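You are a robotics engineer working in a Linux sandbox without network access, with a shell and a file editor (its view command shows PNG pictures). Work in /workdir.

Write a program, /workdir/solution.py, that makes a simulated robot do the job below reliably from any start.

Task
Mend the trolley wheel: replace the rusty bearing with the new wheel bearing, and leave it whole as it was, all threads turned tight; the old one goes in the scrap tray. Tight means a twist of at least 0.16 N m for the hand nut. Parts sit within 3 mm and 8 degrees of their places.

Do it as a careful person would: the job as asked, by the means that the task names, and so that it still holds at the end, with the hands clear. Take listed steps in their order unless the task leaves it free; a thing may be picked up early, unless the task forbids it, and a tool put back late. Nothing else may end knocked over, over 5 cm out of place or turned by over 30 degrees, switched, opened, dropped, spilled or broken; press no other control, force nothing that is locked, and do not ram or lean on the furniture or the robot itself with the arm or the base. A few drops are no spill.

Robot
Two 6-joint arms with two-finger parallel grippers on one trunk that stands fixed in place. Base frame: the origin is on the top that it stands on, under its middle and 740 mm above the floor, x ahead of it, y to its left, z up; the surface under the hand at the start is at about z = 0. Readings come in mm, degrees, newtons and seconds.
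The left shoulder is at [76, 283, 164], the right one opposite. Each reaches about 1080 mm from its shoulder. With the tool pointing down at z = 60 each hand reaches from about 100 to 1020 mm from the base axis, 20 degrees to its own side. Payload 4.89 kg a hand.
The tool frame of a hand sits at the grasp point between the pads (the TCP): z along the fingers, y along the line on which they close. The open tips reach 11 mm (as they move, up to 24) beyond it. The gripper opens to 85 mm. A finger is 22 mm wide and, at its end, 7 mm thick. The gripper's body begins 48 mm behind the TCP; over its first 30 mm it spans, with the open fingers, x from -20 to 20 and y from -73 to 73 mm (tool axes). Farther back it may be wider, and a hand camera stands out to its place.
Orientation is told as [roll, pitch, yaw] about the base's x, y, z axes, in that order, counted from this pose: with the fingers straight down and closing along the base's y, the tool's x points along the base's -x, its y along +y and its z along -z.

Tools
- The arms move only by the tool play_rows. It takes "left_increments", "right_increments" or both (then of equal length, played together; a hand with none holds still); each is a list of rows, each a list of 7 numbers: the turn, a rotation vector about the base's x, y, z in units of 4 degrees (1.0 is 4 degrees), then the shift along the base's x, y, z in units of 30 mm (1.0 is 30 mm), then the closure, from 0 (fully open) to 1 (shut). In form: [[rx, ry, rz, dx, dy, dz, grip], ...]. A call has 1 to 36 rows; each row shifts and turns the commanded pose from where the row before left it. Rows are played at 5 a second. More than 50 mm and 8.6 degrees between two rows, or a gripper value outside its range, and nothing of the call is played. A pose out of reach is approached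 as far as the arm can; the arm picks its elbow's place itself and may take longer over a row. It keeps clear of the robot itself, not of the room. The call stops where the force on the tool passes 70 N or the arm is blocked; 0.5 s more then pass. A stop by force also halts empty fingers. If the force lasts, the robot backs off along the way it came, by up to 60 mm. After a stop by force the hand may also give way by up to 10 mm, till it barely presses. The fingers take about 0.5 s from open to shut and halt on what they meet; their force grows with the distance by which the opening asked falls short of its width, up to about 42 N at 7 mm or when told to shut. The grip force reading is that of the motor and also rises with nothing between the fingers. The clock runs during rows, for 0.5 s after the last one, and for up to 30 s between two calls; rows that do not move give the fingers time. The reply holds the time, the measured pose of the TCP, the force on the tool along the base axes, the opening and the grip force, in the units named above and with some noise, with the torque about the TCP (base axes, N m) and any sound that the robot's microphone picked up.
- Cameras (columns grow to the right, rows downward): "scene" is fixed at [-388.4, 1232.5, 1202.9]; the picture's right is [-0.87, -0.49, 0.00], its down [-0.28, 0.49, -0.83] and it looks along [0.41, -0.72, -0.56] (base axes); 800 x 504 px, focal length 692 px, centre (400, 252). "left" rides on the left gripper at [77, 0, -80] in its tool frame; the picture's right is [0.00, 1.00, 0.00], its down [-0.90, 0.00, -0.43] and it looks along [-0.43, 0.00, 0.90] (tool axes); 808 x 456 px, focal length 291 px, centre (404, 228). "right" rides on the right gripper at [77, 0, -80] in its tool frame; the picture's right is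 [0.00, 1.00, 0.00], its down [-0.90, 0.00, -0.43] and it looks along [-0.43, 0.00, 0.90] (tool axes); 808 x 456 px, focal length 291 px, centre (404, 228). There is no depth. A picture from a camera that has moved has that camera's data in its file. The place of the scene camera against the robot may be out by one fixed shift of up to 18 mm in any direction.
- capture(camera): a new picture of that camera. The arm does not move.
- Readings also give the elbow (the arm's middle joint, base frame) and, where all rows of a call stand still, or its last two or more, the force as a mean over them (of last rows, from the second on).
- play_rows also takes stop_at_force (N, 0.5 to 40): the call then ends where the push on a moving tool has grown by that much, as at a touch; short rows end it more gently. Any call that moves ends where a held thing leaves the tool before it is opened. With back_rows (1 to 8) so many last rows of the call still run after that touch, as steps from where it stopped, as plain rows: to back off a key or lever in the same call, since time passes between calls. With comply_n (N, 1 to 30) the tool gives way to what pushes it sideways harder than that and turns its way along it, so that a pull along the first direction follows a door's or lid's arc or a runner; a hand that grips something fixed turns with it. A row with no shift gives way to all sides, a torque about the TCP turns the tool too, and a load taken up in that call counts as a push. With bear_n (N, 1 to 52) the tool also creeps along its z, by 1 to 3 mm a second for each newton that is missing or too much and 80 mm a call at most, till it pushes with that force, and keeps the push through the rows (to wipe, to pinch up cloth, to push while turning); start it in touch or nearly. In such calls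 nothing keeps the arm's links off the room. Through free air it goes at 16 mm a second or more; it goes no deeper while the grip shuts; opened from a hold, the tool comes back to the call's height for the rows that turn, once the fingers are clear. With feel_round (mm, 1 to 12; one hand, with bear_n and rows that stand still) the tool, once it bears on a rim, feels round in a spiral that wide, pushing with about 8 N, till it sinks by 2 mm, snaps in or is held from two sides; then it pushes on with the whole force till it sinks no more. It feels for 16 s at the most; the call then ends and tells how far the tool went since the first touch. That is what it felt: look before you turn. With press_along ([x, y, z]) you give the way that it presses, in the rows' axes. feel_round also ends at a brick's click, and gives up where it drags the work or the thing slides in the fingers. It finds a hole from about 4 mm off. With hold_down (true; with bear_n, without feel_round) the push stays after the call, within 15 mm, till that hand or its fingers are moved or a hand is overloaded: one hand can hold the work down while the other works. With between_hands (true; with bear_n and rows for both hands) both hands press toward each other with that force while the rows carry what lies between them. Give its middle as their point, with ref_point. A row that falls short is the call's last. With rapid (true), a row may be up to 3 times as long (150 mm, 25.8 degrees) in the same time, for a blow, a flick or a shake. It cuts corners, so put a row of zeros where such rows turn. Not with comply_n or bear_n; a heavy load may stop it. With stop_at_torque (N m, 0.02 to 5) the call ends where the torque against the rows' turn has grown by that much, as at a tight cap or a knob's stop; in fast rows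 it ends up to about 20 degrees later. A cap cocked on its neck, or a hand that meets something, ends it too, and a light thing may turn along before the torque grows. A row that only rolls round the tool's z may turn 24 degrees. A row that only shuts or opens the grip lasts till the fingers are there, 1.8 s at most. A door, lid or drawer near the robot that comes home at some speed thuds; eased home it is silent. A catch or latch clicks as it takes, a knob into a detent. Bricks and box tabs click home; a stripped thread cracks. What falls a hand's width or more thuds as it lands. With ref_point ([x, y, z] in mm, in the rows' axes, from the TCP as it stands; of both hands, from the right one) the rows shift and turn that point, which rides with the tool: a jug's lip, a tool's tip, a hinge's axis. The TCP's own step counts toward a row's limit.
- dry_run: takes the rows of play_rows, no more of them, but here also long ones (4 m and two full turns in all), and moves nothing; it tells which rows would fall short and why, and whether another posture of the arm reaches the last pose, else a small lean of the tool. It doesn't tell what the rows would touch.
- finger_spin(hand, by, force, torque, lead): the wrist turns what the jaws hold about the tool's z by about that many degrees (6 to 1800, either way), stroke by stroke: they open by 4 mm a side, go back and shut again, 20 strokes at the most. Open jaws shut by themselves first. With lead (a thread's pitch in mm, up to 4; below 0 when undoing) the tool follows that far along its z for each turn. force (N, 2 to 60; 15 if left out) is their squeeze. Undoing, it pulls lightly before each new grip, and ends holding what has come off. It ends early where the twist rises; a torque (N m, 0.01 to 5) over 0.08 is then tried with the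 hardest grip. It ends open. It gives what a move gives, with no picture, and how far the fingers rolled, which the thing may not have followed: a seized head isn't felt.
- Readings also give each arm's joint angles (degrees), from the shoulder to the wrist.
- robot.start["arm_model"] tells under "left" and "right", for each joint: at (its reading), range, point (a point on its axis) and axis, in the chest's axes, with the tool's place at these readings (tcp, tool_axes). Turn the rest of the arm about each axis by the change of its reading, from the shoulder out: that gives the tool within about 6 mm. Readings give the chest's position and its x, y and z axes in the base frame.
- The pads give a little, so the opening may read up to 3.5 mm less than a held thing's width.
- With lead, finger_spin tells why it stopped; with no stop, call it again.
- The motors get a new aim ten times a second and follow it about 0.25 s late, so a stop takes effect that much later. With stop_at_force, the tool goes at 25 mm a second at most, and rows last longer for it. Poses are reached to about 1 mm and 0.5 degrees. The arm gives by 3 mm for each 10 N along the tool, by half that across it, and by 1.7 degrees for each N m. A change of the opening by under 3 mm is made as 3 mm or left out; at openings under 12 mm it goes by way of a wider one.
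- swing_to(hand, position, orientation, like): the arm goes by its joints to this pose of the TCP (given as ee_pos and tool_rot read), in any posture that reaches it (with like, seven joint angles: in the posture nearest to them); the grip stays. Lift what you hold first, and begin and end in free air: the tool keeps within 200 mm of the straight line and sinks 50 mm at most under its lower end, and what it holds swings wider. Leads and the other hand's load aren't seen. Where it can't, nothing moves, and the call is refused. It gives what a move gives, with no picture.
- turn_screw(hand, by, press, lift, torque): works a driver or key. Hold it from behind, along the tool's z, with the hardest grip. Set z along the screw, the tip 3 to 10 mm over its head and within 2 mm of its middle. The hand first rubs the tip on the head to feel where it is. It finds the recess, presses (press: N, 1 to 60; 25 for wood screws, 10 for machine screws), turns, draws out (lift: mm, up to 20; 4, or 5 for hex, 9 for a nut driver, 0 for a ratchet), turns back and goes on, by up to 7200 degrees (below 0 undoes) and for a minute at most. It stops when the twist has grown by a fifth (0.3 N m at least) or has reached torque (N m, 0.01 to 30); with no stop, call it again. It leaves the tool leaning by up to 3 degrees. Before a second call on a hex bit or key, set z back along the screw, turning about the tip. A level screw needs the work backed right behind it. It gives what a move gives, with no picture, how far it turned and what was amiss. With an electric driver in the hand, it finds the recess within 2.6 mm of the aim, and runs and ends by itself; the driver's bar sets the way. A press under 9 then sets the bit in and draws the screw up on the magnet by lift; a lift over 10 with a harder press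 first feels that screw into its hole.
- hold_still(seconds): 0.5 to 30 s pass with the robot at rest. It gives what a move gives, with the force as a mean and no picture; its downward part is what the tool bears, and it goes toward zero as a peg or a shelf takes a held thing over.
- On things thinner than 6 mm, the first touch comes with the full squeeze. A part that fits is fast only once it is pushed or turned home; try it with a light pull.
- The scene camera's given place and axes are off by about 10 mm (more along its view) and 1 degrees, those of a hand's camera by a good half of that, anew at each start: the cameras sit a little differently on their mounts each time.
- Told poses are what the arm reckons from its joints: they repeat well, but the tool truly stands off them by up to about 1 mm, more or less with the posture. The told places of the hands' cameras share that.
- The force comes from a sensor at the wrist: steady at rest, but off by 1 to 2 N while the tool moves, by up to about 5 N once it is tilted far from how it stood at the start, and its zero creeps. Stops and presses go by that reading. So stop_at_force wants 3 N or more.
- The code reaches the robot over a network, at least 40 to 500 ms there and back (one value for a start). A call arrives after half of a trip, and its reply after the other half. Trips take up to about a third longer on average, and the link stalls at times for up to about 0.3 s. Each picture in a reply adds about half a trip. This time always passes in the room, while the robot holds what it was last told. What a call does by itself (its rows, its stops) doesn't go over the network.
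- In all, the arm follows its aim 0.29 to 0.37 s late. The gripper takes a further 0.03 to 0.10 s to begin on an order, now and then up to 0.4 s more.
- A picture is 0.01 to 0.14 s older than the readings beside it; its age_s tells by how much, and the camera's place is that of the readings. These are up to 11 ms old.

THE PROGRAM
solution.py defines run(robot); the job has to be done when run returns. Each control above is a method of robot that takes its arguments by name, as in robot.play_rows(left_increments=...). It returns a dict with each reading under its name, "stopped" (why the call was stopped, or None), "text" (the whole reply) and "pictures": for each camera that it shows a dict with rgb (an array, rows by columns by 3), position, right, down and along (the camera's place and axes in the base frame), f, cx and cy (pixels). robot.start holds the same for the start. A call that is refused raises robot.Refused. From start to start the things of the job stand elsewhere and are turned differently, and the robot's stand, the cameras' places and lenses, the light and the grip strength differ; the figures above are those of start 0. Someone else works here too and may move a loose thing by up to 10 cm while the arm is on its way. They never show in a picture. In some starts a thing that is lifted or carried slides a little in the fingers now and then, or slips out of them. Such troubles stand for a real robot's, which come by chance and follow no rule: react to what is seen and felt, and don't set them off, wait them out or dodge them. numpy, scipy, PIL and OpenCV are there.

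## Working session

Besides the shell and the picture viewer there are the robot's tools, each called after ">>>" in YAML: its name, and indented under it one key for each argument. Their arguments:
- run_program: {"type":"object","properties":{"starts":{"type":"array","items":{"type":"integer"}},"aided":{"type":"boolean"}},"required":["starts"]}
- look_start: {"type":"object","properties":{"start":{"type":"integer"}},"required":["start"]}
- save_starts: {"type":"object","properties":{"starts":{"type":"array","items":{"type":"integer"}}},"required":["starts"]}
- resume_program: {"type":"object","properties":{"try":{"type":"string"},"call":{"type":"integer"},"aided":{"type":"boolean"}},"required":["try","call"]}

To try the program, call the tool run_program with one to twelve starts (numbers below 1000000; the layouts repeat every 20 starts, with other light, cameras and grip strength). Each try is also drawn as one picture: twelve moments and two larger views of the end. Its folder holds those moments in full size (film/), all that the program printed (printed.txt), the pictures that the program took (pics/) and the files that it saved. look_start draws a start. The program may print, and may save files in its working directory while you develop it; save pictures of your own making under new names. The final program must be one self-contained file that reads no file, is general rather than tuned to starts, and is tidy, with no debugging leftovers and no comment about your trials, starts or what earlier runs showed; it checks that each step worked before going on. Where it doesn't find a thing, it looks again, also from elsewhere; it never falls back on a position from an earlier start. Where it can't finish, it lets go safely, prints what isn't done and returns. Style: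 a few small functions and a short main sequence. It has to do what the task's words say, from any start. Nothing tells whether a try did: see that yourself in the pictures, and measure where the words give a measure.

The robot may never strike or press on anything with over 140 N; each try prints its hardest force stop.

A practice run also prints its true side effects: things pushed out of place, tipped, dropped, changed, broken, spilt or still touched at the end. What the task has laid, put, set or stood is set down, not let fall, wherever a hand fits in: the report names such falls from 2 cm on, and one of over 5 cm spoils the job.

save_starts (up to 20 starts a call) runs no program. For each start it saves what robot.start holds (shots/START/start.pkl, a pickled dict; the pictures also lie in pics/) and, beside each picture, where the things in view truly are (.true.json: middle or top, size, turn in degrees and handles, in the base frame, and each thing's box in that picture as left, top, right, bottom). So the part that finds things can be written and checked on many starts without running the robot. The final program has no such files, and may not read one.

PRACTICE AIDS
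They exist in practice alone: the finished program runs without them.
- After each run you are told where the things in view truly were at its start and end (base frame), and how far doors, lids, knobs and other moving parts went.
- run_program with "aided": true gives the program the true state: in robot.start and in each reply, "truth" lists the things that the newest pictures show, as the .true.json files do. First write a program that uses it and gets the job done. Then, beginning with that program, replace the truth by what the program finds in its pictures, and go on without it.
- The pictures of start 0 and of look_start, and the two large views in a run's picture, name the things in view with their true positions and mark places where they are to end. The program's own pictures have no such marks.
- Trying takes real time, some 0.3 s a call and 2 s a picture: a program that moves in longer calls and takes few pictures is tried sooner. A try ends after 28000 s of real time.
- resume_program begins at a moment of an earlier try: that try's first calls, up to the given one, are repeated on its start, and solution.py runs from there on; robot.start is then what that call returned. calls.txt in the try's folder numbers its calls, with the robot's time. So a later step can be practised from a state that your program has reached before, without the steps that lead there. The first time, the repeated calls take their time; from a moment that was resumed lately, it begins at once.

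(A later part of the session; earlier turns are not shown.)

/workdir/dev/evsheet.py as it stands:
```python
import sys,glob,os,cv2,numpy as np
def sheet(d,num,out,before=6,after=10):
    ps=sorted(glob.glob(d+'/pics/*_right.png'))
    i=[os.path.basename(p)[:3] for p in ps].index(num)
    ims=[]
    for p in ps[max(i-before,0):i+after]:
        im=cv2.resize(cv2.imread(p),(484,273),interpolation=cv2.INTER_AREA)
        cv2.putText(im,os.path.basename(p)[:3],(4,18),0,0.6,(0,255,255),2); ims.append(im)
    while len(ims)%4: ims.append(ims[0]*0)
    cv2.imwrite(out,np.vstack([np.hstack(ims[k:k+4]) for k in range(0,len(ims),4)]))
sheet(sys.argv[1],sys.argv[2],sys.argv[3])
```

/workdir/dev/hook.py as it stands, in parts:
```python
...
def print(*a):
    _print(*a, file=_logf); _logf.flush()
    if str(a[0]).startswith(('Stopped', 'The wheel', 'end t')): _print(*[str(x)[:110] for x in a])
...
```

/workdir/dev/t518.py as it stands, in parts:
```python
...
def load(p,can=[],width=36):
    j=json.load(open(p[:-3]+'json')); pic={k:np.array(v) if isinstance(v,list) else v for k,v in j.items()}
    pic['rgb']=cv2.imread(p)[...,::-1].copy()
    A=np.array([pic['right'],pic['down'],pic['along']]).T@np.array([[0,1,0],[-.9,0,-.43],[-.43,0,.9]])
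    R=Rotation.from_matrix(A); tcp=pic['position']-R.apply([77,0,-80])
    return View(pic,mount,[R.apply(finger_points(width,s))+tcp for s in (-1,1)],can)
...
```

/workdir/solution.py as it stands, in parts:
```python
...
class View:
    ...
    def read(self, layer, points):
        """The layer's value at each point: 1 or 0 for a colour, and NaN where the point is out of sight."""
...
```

```bash
cd /workdir && cat > dev/seats.py <<'E'
import sys,glob,os,cv2,json,numpy as np
AX={0:(254,82),1:(354,82),2:(204,32),3:(254,82),4:(204,82),5:(304,82),6:(254,-18),7:(254,82),8:(354,82),9:(354,82),10:(254,82),11:(354,32),12:(254,-18),13:(254,82),14:(254,82),15:(254,32),16:(304,-18),17:(254,82),18:(354,-18),19:(254,82)}
Z=[47,72,72,98,113,123,135,156]
for run in sys.argv[1:]:
    cols=[]
    for d in sorted(glob.glob(f'runs/{run}_start*')):
        n=int(d.split('start')[1]); ax=np.array(AX[n%20]); got=[]
        for p in sorted(glob.glob(d+'/pics/*_right.json')):
            j={k:np.array(v) for k,v in json.load(open(p)).items()}
            z=0.9*j['along']-0.43*j['down']; x=-0.43*j['along']-0.9*j['down']
            tcp=j['position']-77*x+80*z
            if np.linalg.norm(tcp[:2]-ax)<25 and tcp[2]<245: got.append((p,j))
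        col=[]
        for (p,j),h in zip(got[-8:],Z):
            v=np.r_[ax,h]-j['position']; dep=v@j['along']; u,w=j['cx']+j['f']*(v@j['right'])/dep,j['cy']+j['f']*(v@j['down'])/dep
            im=cv2.getRectSubPix(cv2.imread(p[:-4]+'png'),(150,150),(float(u),float(w)))
            cv2.putText(im,f'{n} {os.path.basename(p)[:3]}',(2,12),0,0.4,(0,255,255),1); col.append(im)
        cols.append(np.vstack(col))
    cv2.imwrite(f'data/ev/seats{run}.png',np.hstack(cols))
E
python3 dev/seats.py 055 056
```

```text
(no output)
```

View /workdir/data/ev/seats055.png

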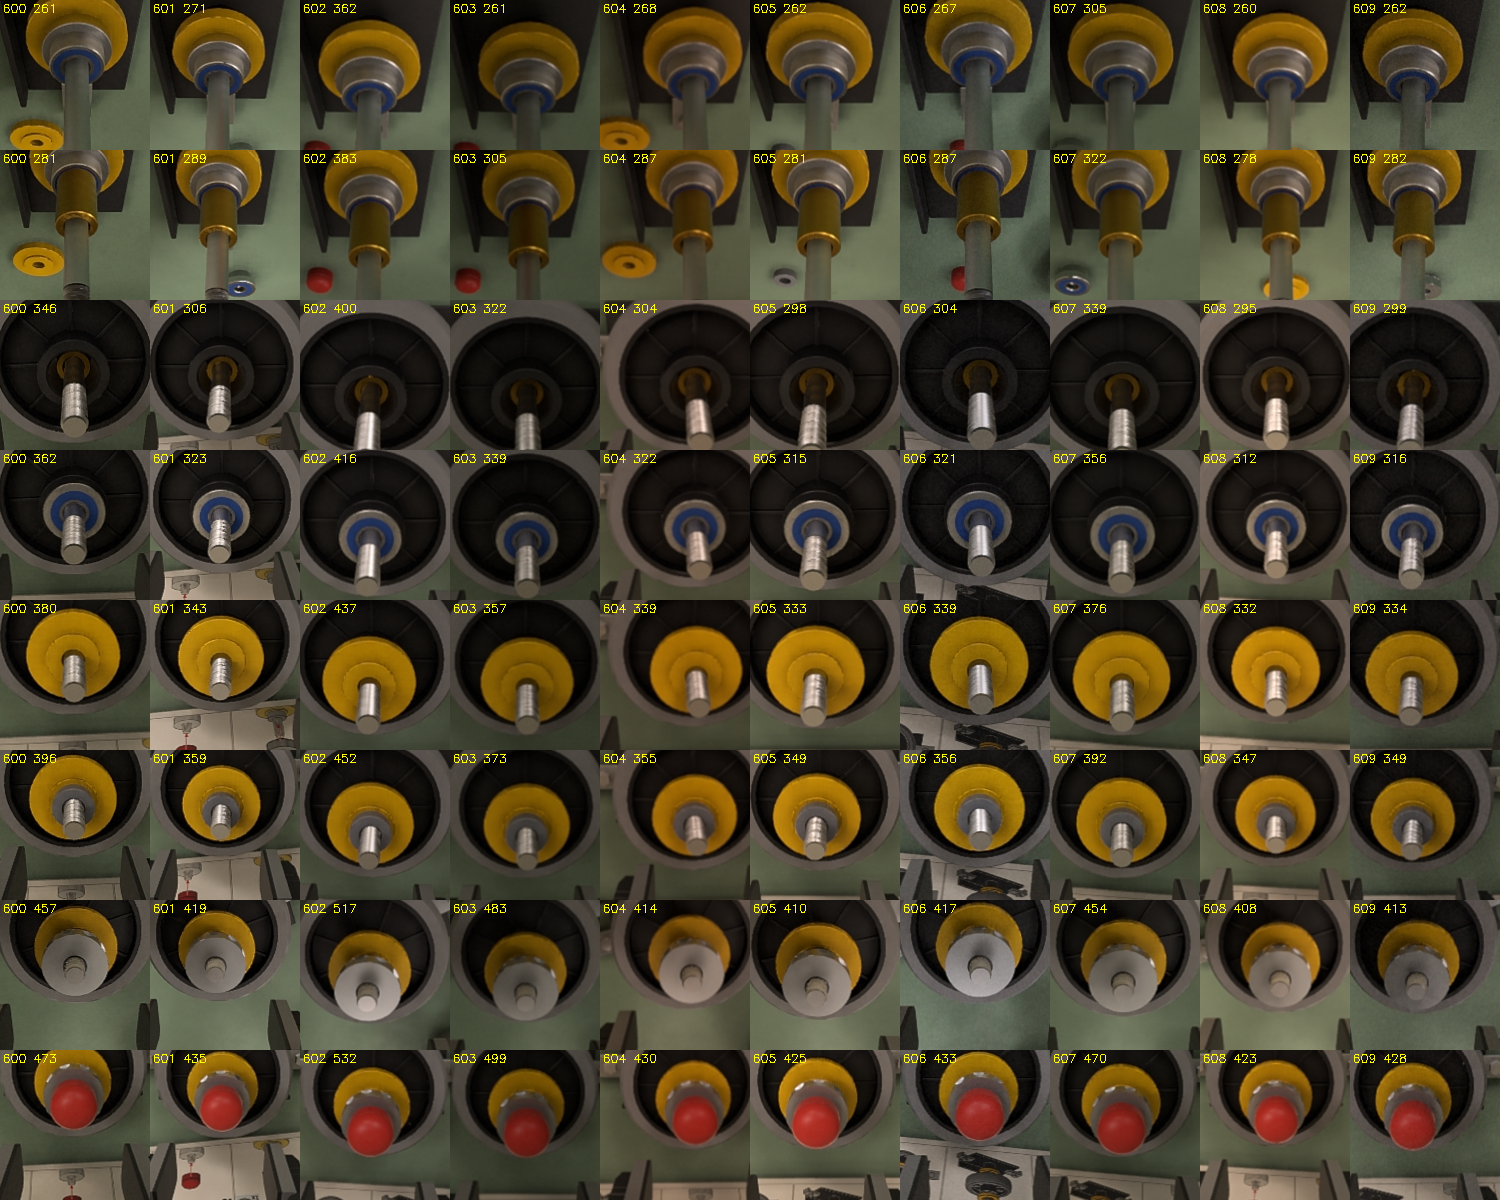

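View /workdir/data/ev/seats056.png

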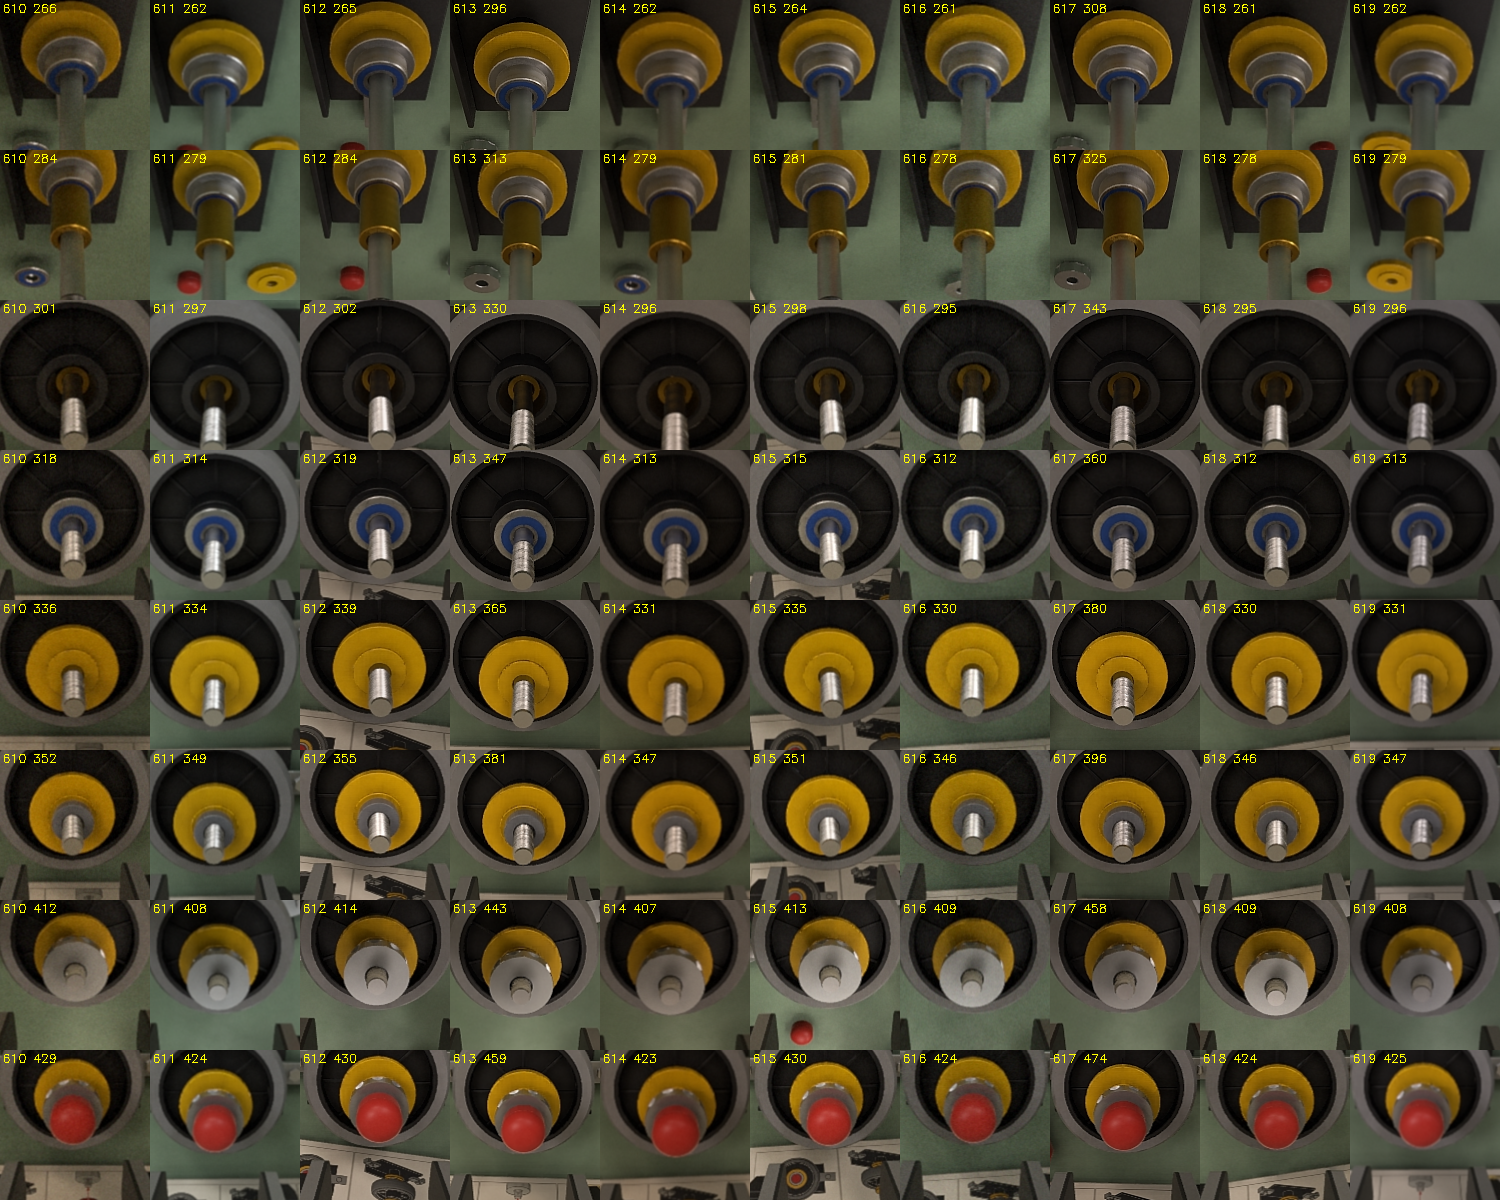

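```bash
cd /workdir && python3 dev/evsheet.py runs/055_start600 305 data/ev/a.png && python3 dev/evsheet.py runs/055_start603 398 data/ev/b.png && python3 dev/evsheet.py runs/056_start617 229 data/ev/c.png; python3 - <<'E'
import glob,json,os,numpy as np
for d in ['runs/055_start604','runs/055_start601','runs/055_start602','runs/055_start603','runs/055_start607','runs/056_start613']:
    out=[]
    for i,p in enumerate(sorted(glob.glob(d+'/pics/*_right.json'))):
        j={k:np.array(v) for k,v in json.load(open(p)).items()}
        z=0.9*j['along']-0.43*j['down']; x=-0.43*j['along']-0.9*j['down']
        t=j['position']-77*x+80*z
        if 11<=i<52: out.append('%d:%d,%d,%d'%(i,*t))
    print(d,' '.join(out))
E
```

```text
runs/055_start604 11:116,-25,108 12:115,-26,108 13:116,-26,108 14:205,83,237 15:272,-47,90 16:204,83,217 17:272,-126,90 18:204,83,207 19:220,-51,90 20:205,82,193 21:268,208,85 22:203,83,188 23:280,-198,99 24:204,83,178 25:424,-310,133 26:205,72,158 27:296,3,102 28:205,76,136 29:157,-146,199 30:163,-151,103 31:156,-148,198 32:118,-33,100 33:119,-32,34 34:205,76,137 35:296,3,102 36:296,3,37 37:205,71,158 38:425,-310,132 39:424,-310,67 40:204,82,177 41:280,-199,99 42:280,-198,35 43:205,82,188 44:268,208,86 45:268,208,20 46:204,82,192 47:220,-51,90 48:220,-51,25 49:204,82,209 50:272,-126,90 51:273,-126,24
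runs/055_start601 11:354,-7,201 12:354,58,202 13:352,83,191 14:352,83,260 15:391,-47,100 16:391,-45,100 17:389,-45,100 18:355,84,228 19:381,-155,81 20:355,83,209 21:384,-238,82 22:354,83,199 23:224,9,82 24:355,82,185 25:453,-338,77 26:353,83,179 27:332,253,92 28:355,82,169 29:152,113,124 30:353,78,151 31:563,-315,97 32:352,81,130 33:262,-98,190 34:260,-101,98 35:261,-99,191 36:390,-47,94 37:390,-49,28 38:353,81,130 39:563,-315,96 40:563,-316,32 41:353,78,153 42:153,113,123 43:153,113,60 44:355,84,170 45:332,254,92 46:332,254,26 47:355,83,179 48:452,-338,76 49:453,-338,12 50:354,83,185 51:224,9,81
runs/055_start602 11:241,-82,108 12:241,-82,109 13:242,-82,108 14:201,33,237 15:262,173,90 16:202,33,217 17:138,-107,90 18:202,34,208 19:277,-175,89 20:202,33,193 21:422,-374,85 22:203,33,188 23:98,125,100 24:202,34,177 25:390,-235,133 26:202,23,158 27:290,102,103 28:202,26,137 29:86,-222,180 30:165,-266,104 31:165,-266,104 32:156,-262,163 33:156,-263,162 34:156,-263,161 35:155,-263,162 36:155,-264,162 37:155,-262,162 38:154,-263,199 39:244,-90,99 40:243,-89,34 41:202,25,136 42:290,102,102 43:290,101,37 44:202,23,158 45:389,-235,132 46:390,-235,68 47:202,33,177 48:99,124,100 49:99,125,34 50:203,32,187 51:421,-374,85
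runs/055_start603 11:27,-131,109 12:27,-131,108 13:28,-132,108 14:252,82,236 15:315,224,91 16:252,81,217 17:439,-378,90 18:252,81,207 19:166,-39,91 20:252,83,193 21:130,-107,86 22:253,82,188 23:115,120,100 24:253,82,177 25:403,-251,133 26:253,73,158 27:341,-15,103 28:252,75,137 29:277,-88,198 30:281,-96,104 31:277,-89,199 32:20,-132,100 33:19,-132,35 34:253,76,137 35:345,-17,102 36:344,-17,38 37:344,-17,103 38:348,-7,165 39:347,-8,165 40:347,-7,165 41:347,-7,116 42:347,-7,115 43:348,-7,114 44:353,-15,102 45:353,-16,38 46:253,72,159 47:403,-250,132 48:401,-251,68 49:252,82,178 50:115,120,100 51:114,120,34
runs/055_start607 11:20,-90,109 12:20,-90,108 13:20,-90,108 14:255,81,236 15:209,-60,91 16:255,81,217 17:277,-67,91 18:255,82,209 19:148,-104,90 20:254,81,193 21:441,-396,86 22:255,80,188 23:304,227,100 24:255,82,178 25:409,-256,132 26:255,71,158 27:120,105,102 28:255,74,137 29:251,-189,200 30:257,-194,104 31:249,-194,199 32:12,-94,100 33:13,-95,35 34:13,-95,100 35:19,-90,159 36:19,-91,159 37:19,-91,159 38:-68,-101,108 39:-68,-102,108 40:-67,-101,108 41:-73,-107,101 42:-72,-107,35 43:255,73,136 44:121,105,102 45:121,106,38 46:255,71,159 47:409,-255,133 48:408,-256,68 49:254,80,178 50:304,227,100 51:304,227,35
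runs/056_start613 11:219,-72,107 12:219,-70,108 13:220,-70,108 14:254,81,237 15:283,-158,91 16:253,82,217 17:300,224,90 18:253,82,208 19:304,-43,90 20:252,82,193 21:108,120,86 22:253,82,187 23:303,-103,100 24:253,83,177 25:460,-343,133 26:254,72,158 27:139,-114,103 28:253,75,136 29:273,-276,199 30:277,-284,104 31:274,-277,198 32:221,-78,100 33:221,-78,35 34:222,-77,99 35:220,-71,158 36:220,-71,159 37:220,-71,159 38:153,-38,109 39:153,-38,108 40:153,-38,108 41:154,-45,100 42:154,-45,35 43:254,75,137 44:138,-114,102 45:139,-114,38 46:253,72,159 47:460,-342,133 48:460,-343,68 49:253,81,178 50:303,-102,100 51:302,-103,35
```

View /workdir/data/ev/a.png

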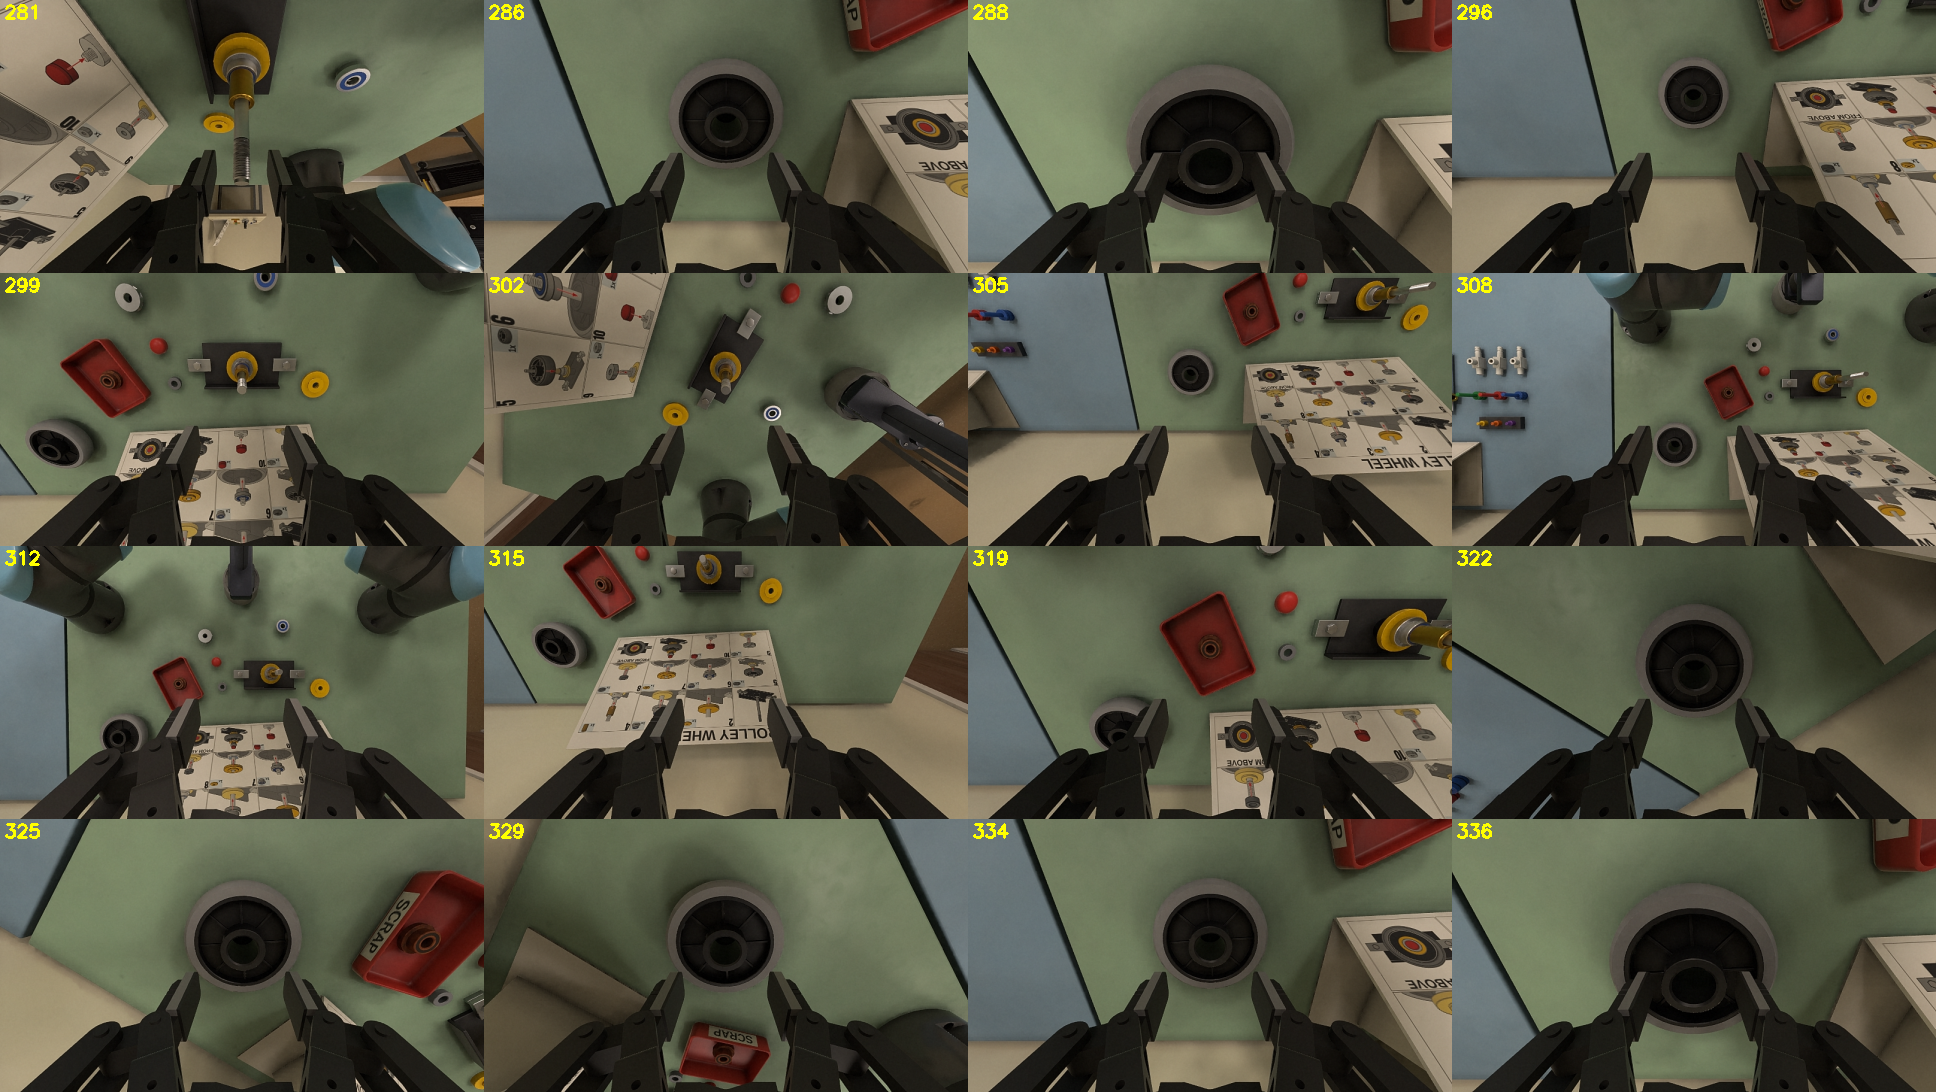

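View /workdir/data/ev/b.png

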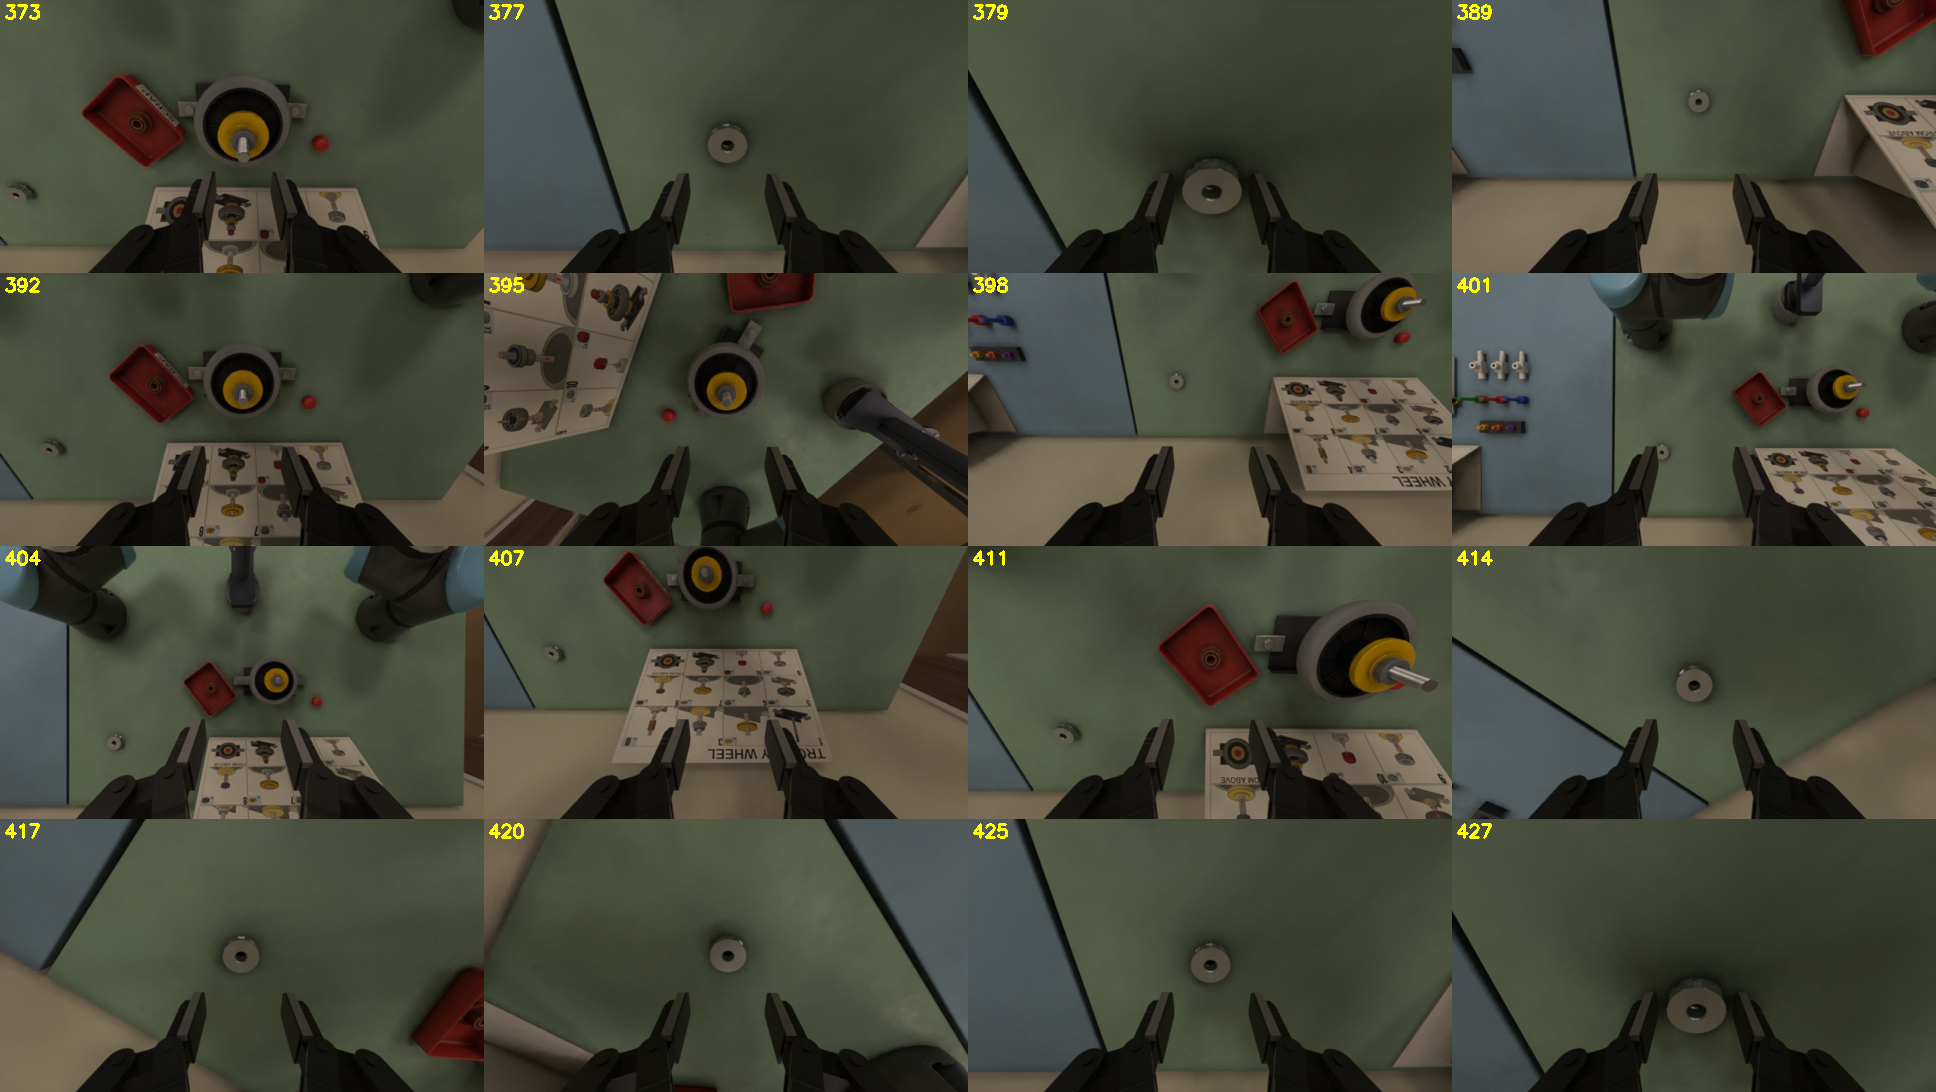

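View /workdir/data/ev/c.png

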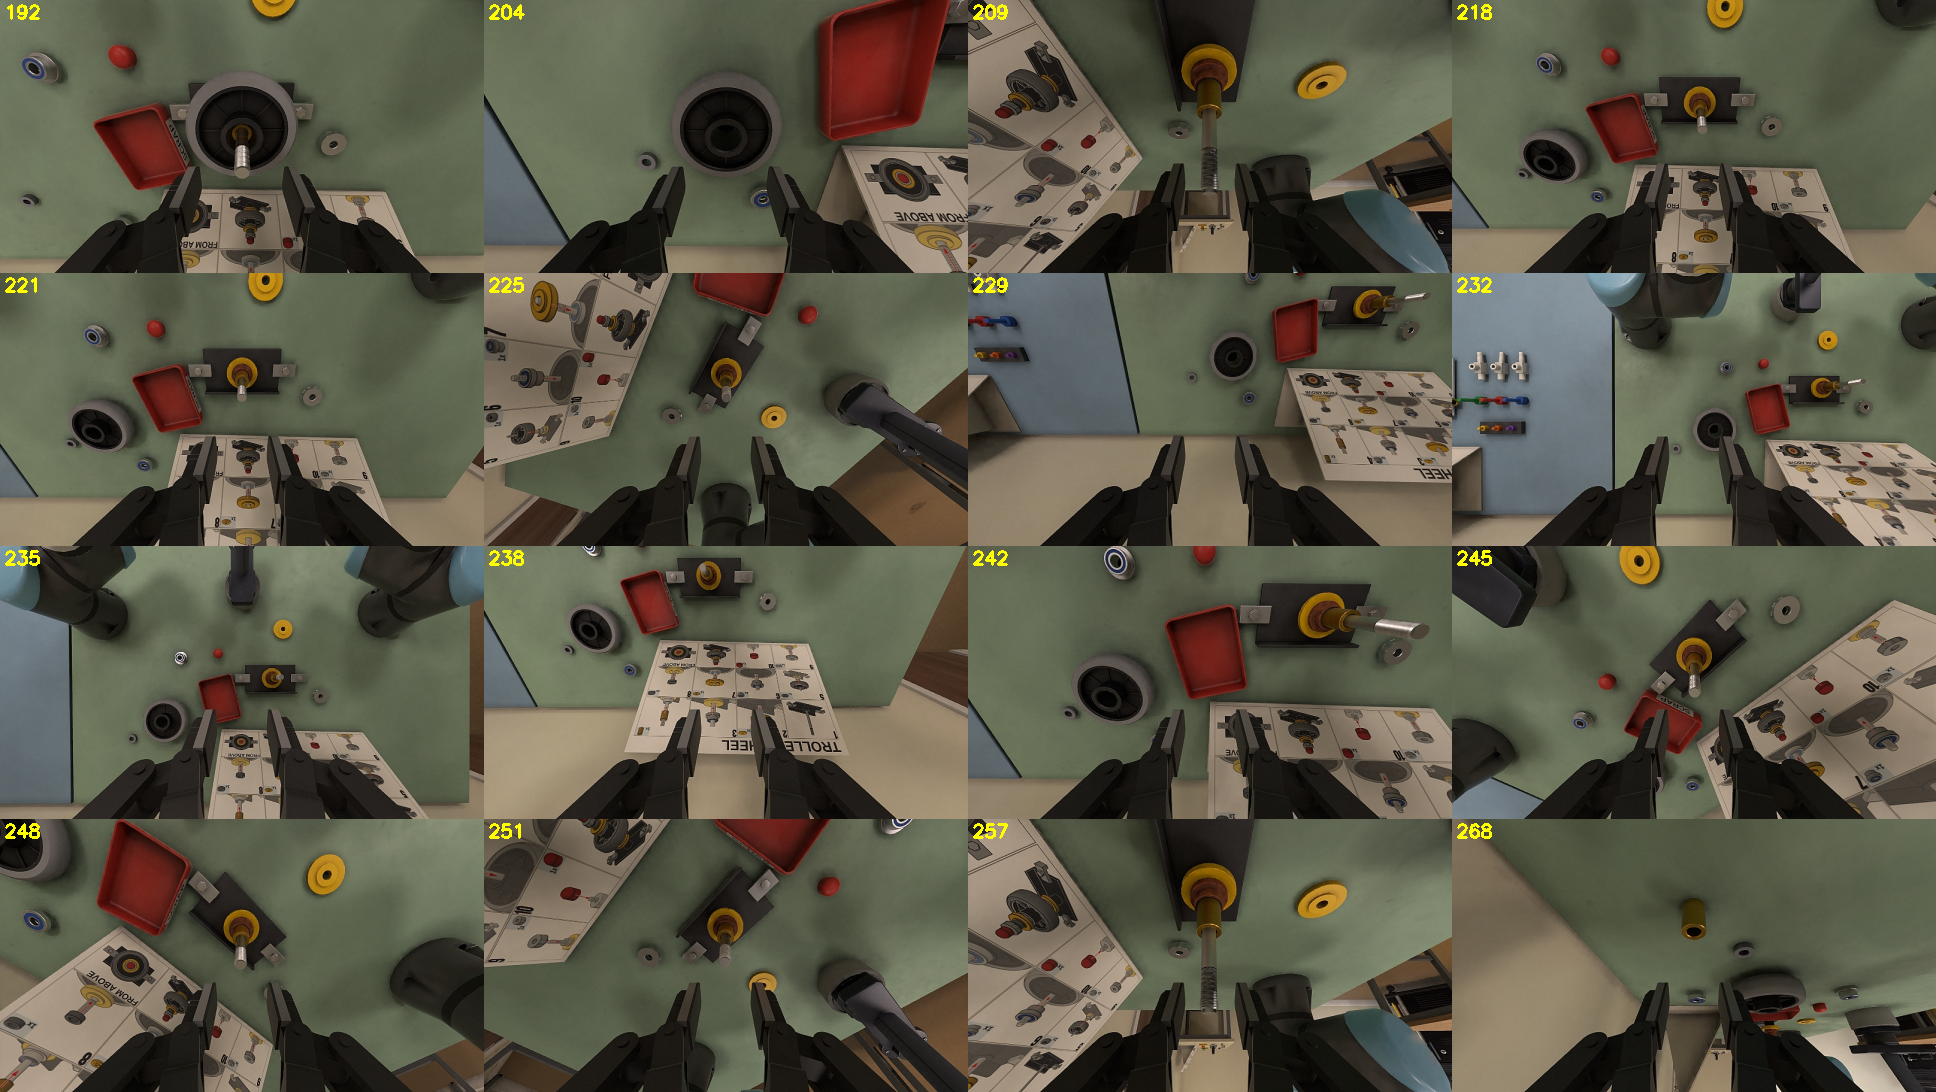

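```bash
cd /workdir && sed -n '244,253p' runs/055_start600/calls.txt | tr '\n' ';'; echo; sed -n '334,346p' runs/055_start603/calls.txt | tr '\n' ';'; echo; sed -n '171,183p' runs/056_start617/calls.txt | tr '\n' ';'; echo
python3 - <<'E'
import glob,os,cv2,numpy as np
rows=[]
for d,idx in (('055_start601',[7,8,9,10,11]),('055_start602',[29,30,31,35,38]),('055_start603',[27,35,36,41,45]),('055_start607',[32,33,34,38,42]),('056_start613',[32,33,34,38,42])):
    ps=sorted(glob.glob(f'runs/{d}/pics/*_right.png')); r=[]
    for i in idx:
        im=cv2.resize(cv2.imread(ps[i]),(404,228),interpolation=cv2.INTER_AREA); cv2.putText(im,d[-3:]+' '+os.path.basename(ps[i])[:3],(4,18),0,0.55,(0,255,255),2); r.append(im)
    rows.append(np.hstack(r))
cv2.imwrite('data/ev/d.png',np.vstack(rows))
E
```

```text
244 515.4 s capture;245 519.3 s play_rows;246 519.6 s capture;247 521.2 s play_rows;248 523.0 s play_rows;249 524.4 s play_rows;250 528.0 s play_rows;251 528.3 s dry_run;252 530.4 s play_rows;253 530.7 s capture;
334 584.0 s play_rows;335 584.1 s capture;336 585.3 s play_rows;337 586.6 s play_rows;338 586.9 s dry_run;339 587.5 s play_rows;340 588.6 s play_rows;341 591.9 s play_rows;342 592.0 s dry_run;343 594.2 s play_rows;344 594.3 s capture;345 594.5 s dry_run;346 599.5 s play_rows;
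171 368.6 s play_rows;172 370.4 s play_rows;173 371.9 s play_rows;174 372.2 s capture;175 376.2 s play_rows;176 377.6 s play_rows;177 381.7 s play_rows;178 383.1 s play_rows;179 386.8 s play_rows;180 387.2 s dry_run;181 391.6 s play_rows;182 392.0 s capture;183 392.7 s dry_run;
```

View /workdir/data/ev/d.png

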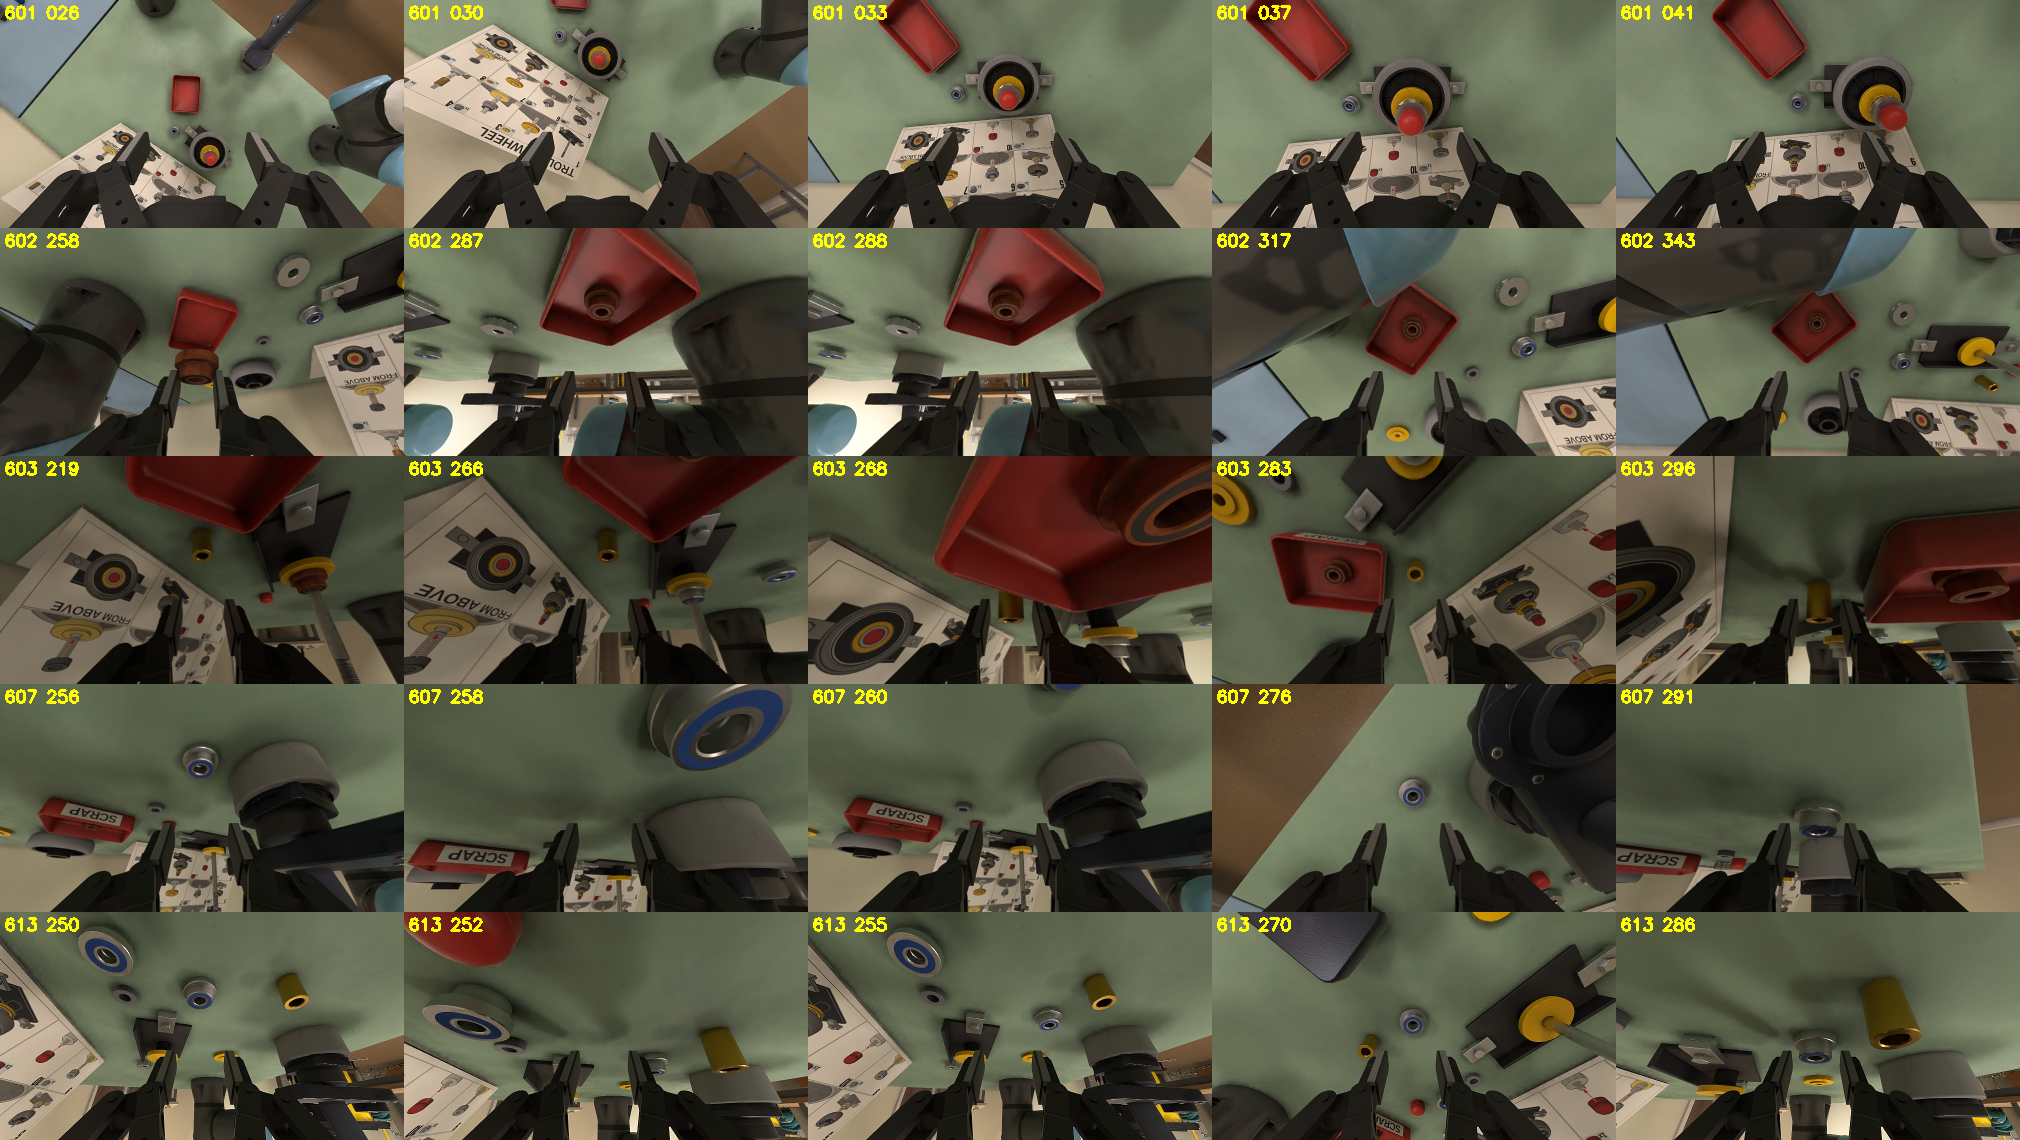

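```bash
cd /workdir && cmp solution.py runs/056_start619/solution.py && cmp solution.py runs/055_start600/solution.py && echo "file is the one that ran"; grep -nE "open\(|pickle|truth|imwrite|np\.(load|save)|print\(|sleep" solution.py; awk 'length>120' solution.py | wc -l; python3 - <<'E'
import ast,re
s=open('/workdir/solution.py').read(); t=ast.parse(s)
names=[n.name for n in ast.walk(t) if isinstance(n,(ast.FunctionDef,ast.ClassDef))]+[x.id for n in t.body if isinstance(n,ast.Assign) for g in n.targets for x in ast.walk(g) if isinstance(x,ast.Name)]+[(a.asname or a.name) for n in t.body if isinstance(n,(ast.Import,ast.ImportFrom)) for a in n.names]
print('unused:',[n for n in names if len(re.findall(r'\b'+n+r'\b',s))<2])
E
```

```text
file is the one that ran
1131:        print('The wheel is mended and the rusty bearing is in the scrap tray.')
1133:        print(f'Stopped, as {trouble}. Not done:',
0
unused: ['run']
```

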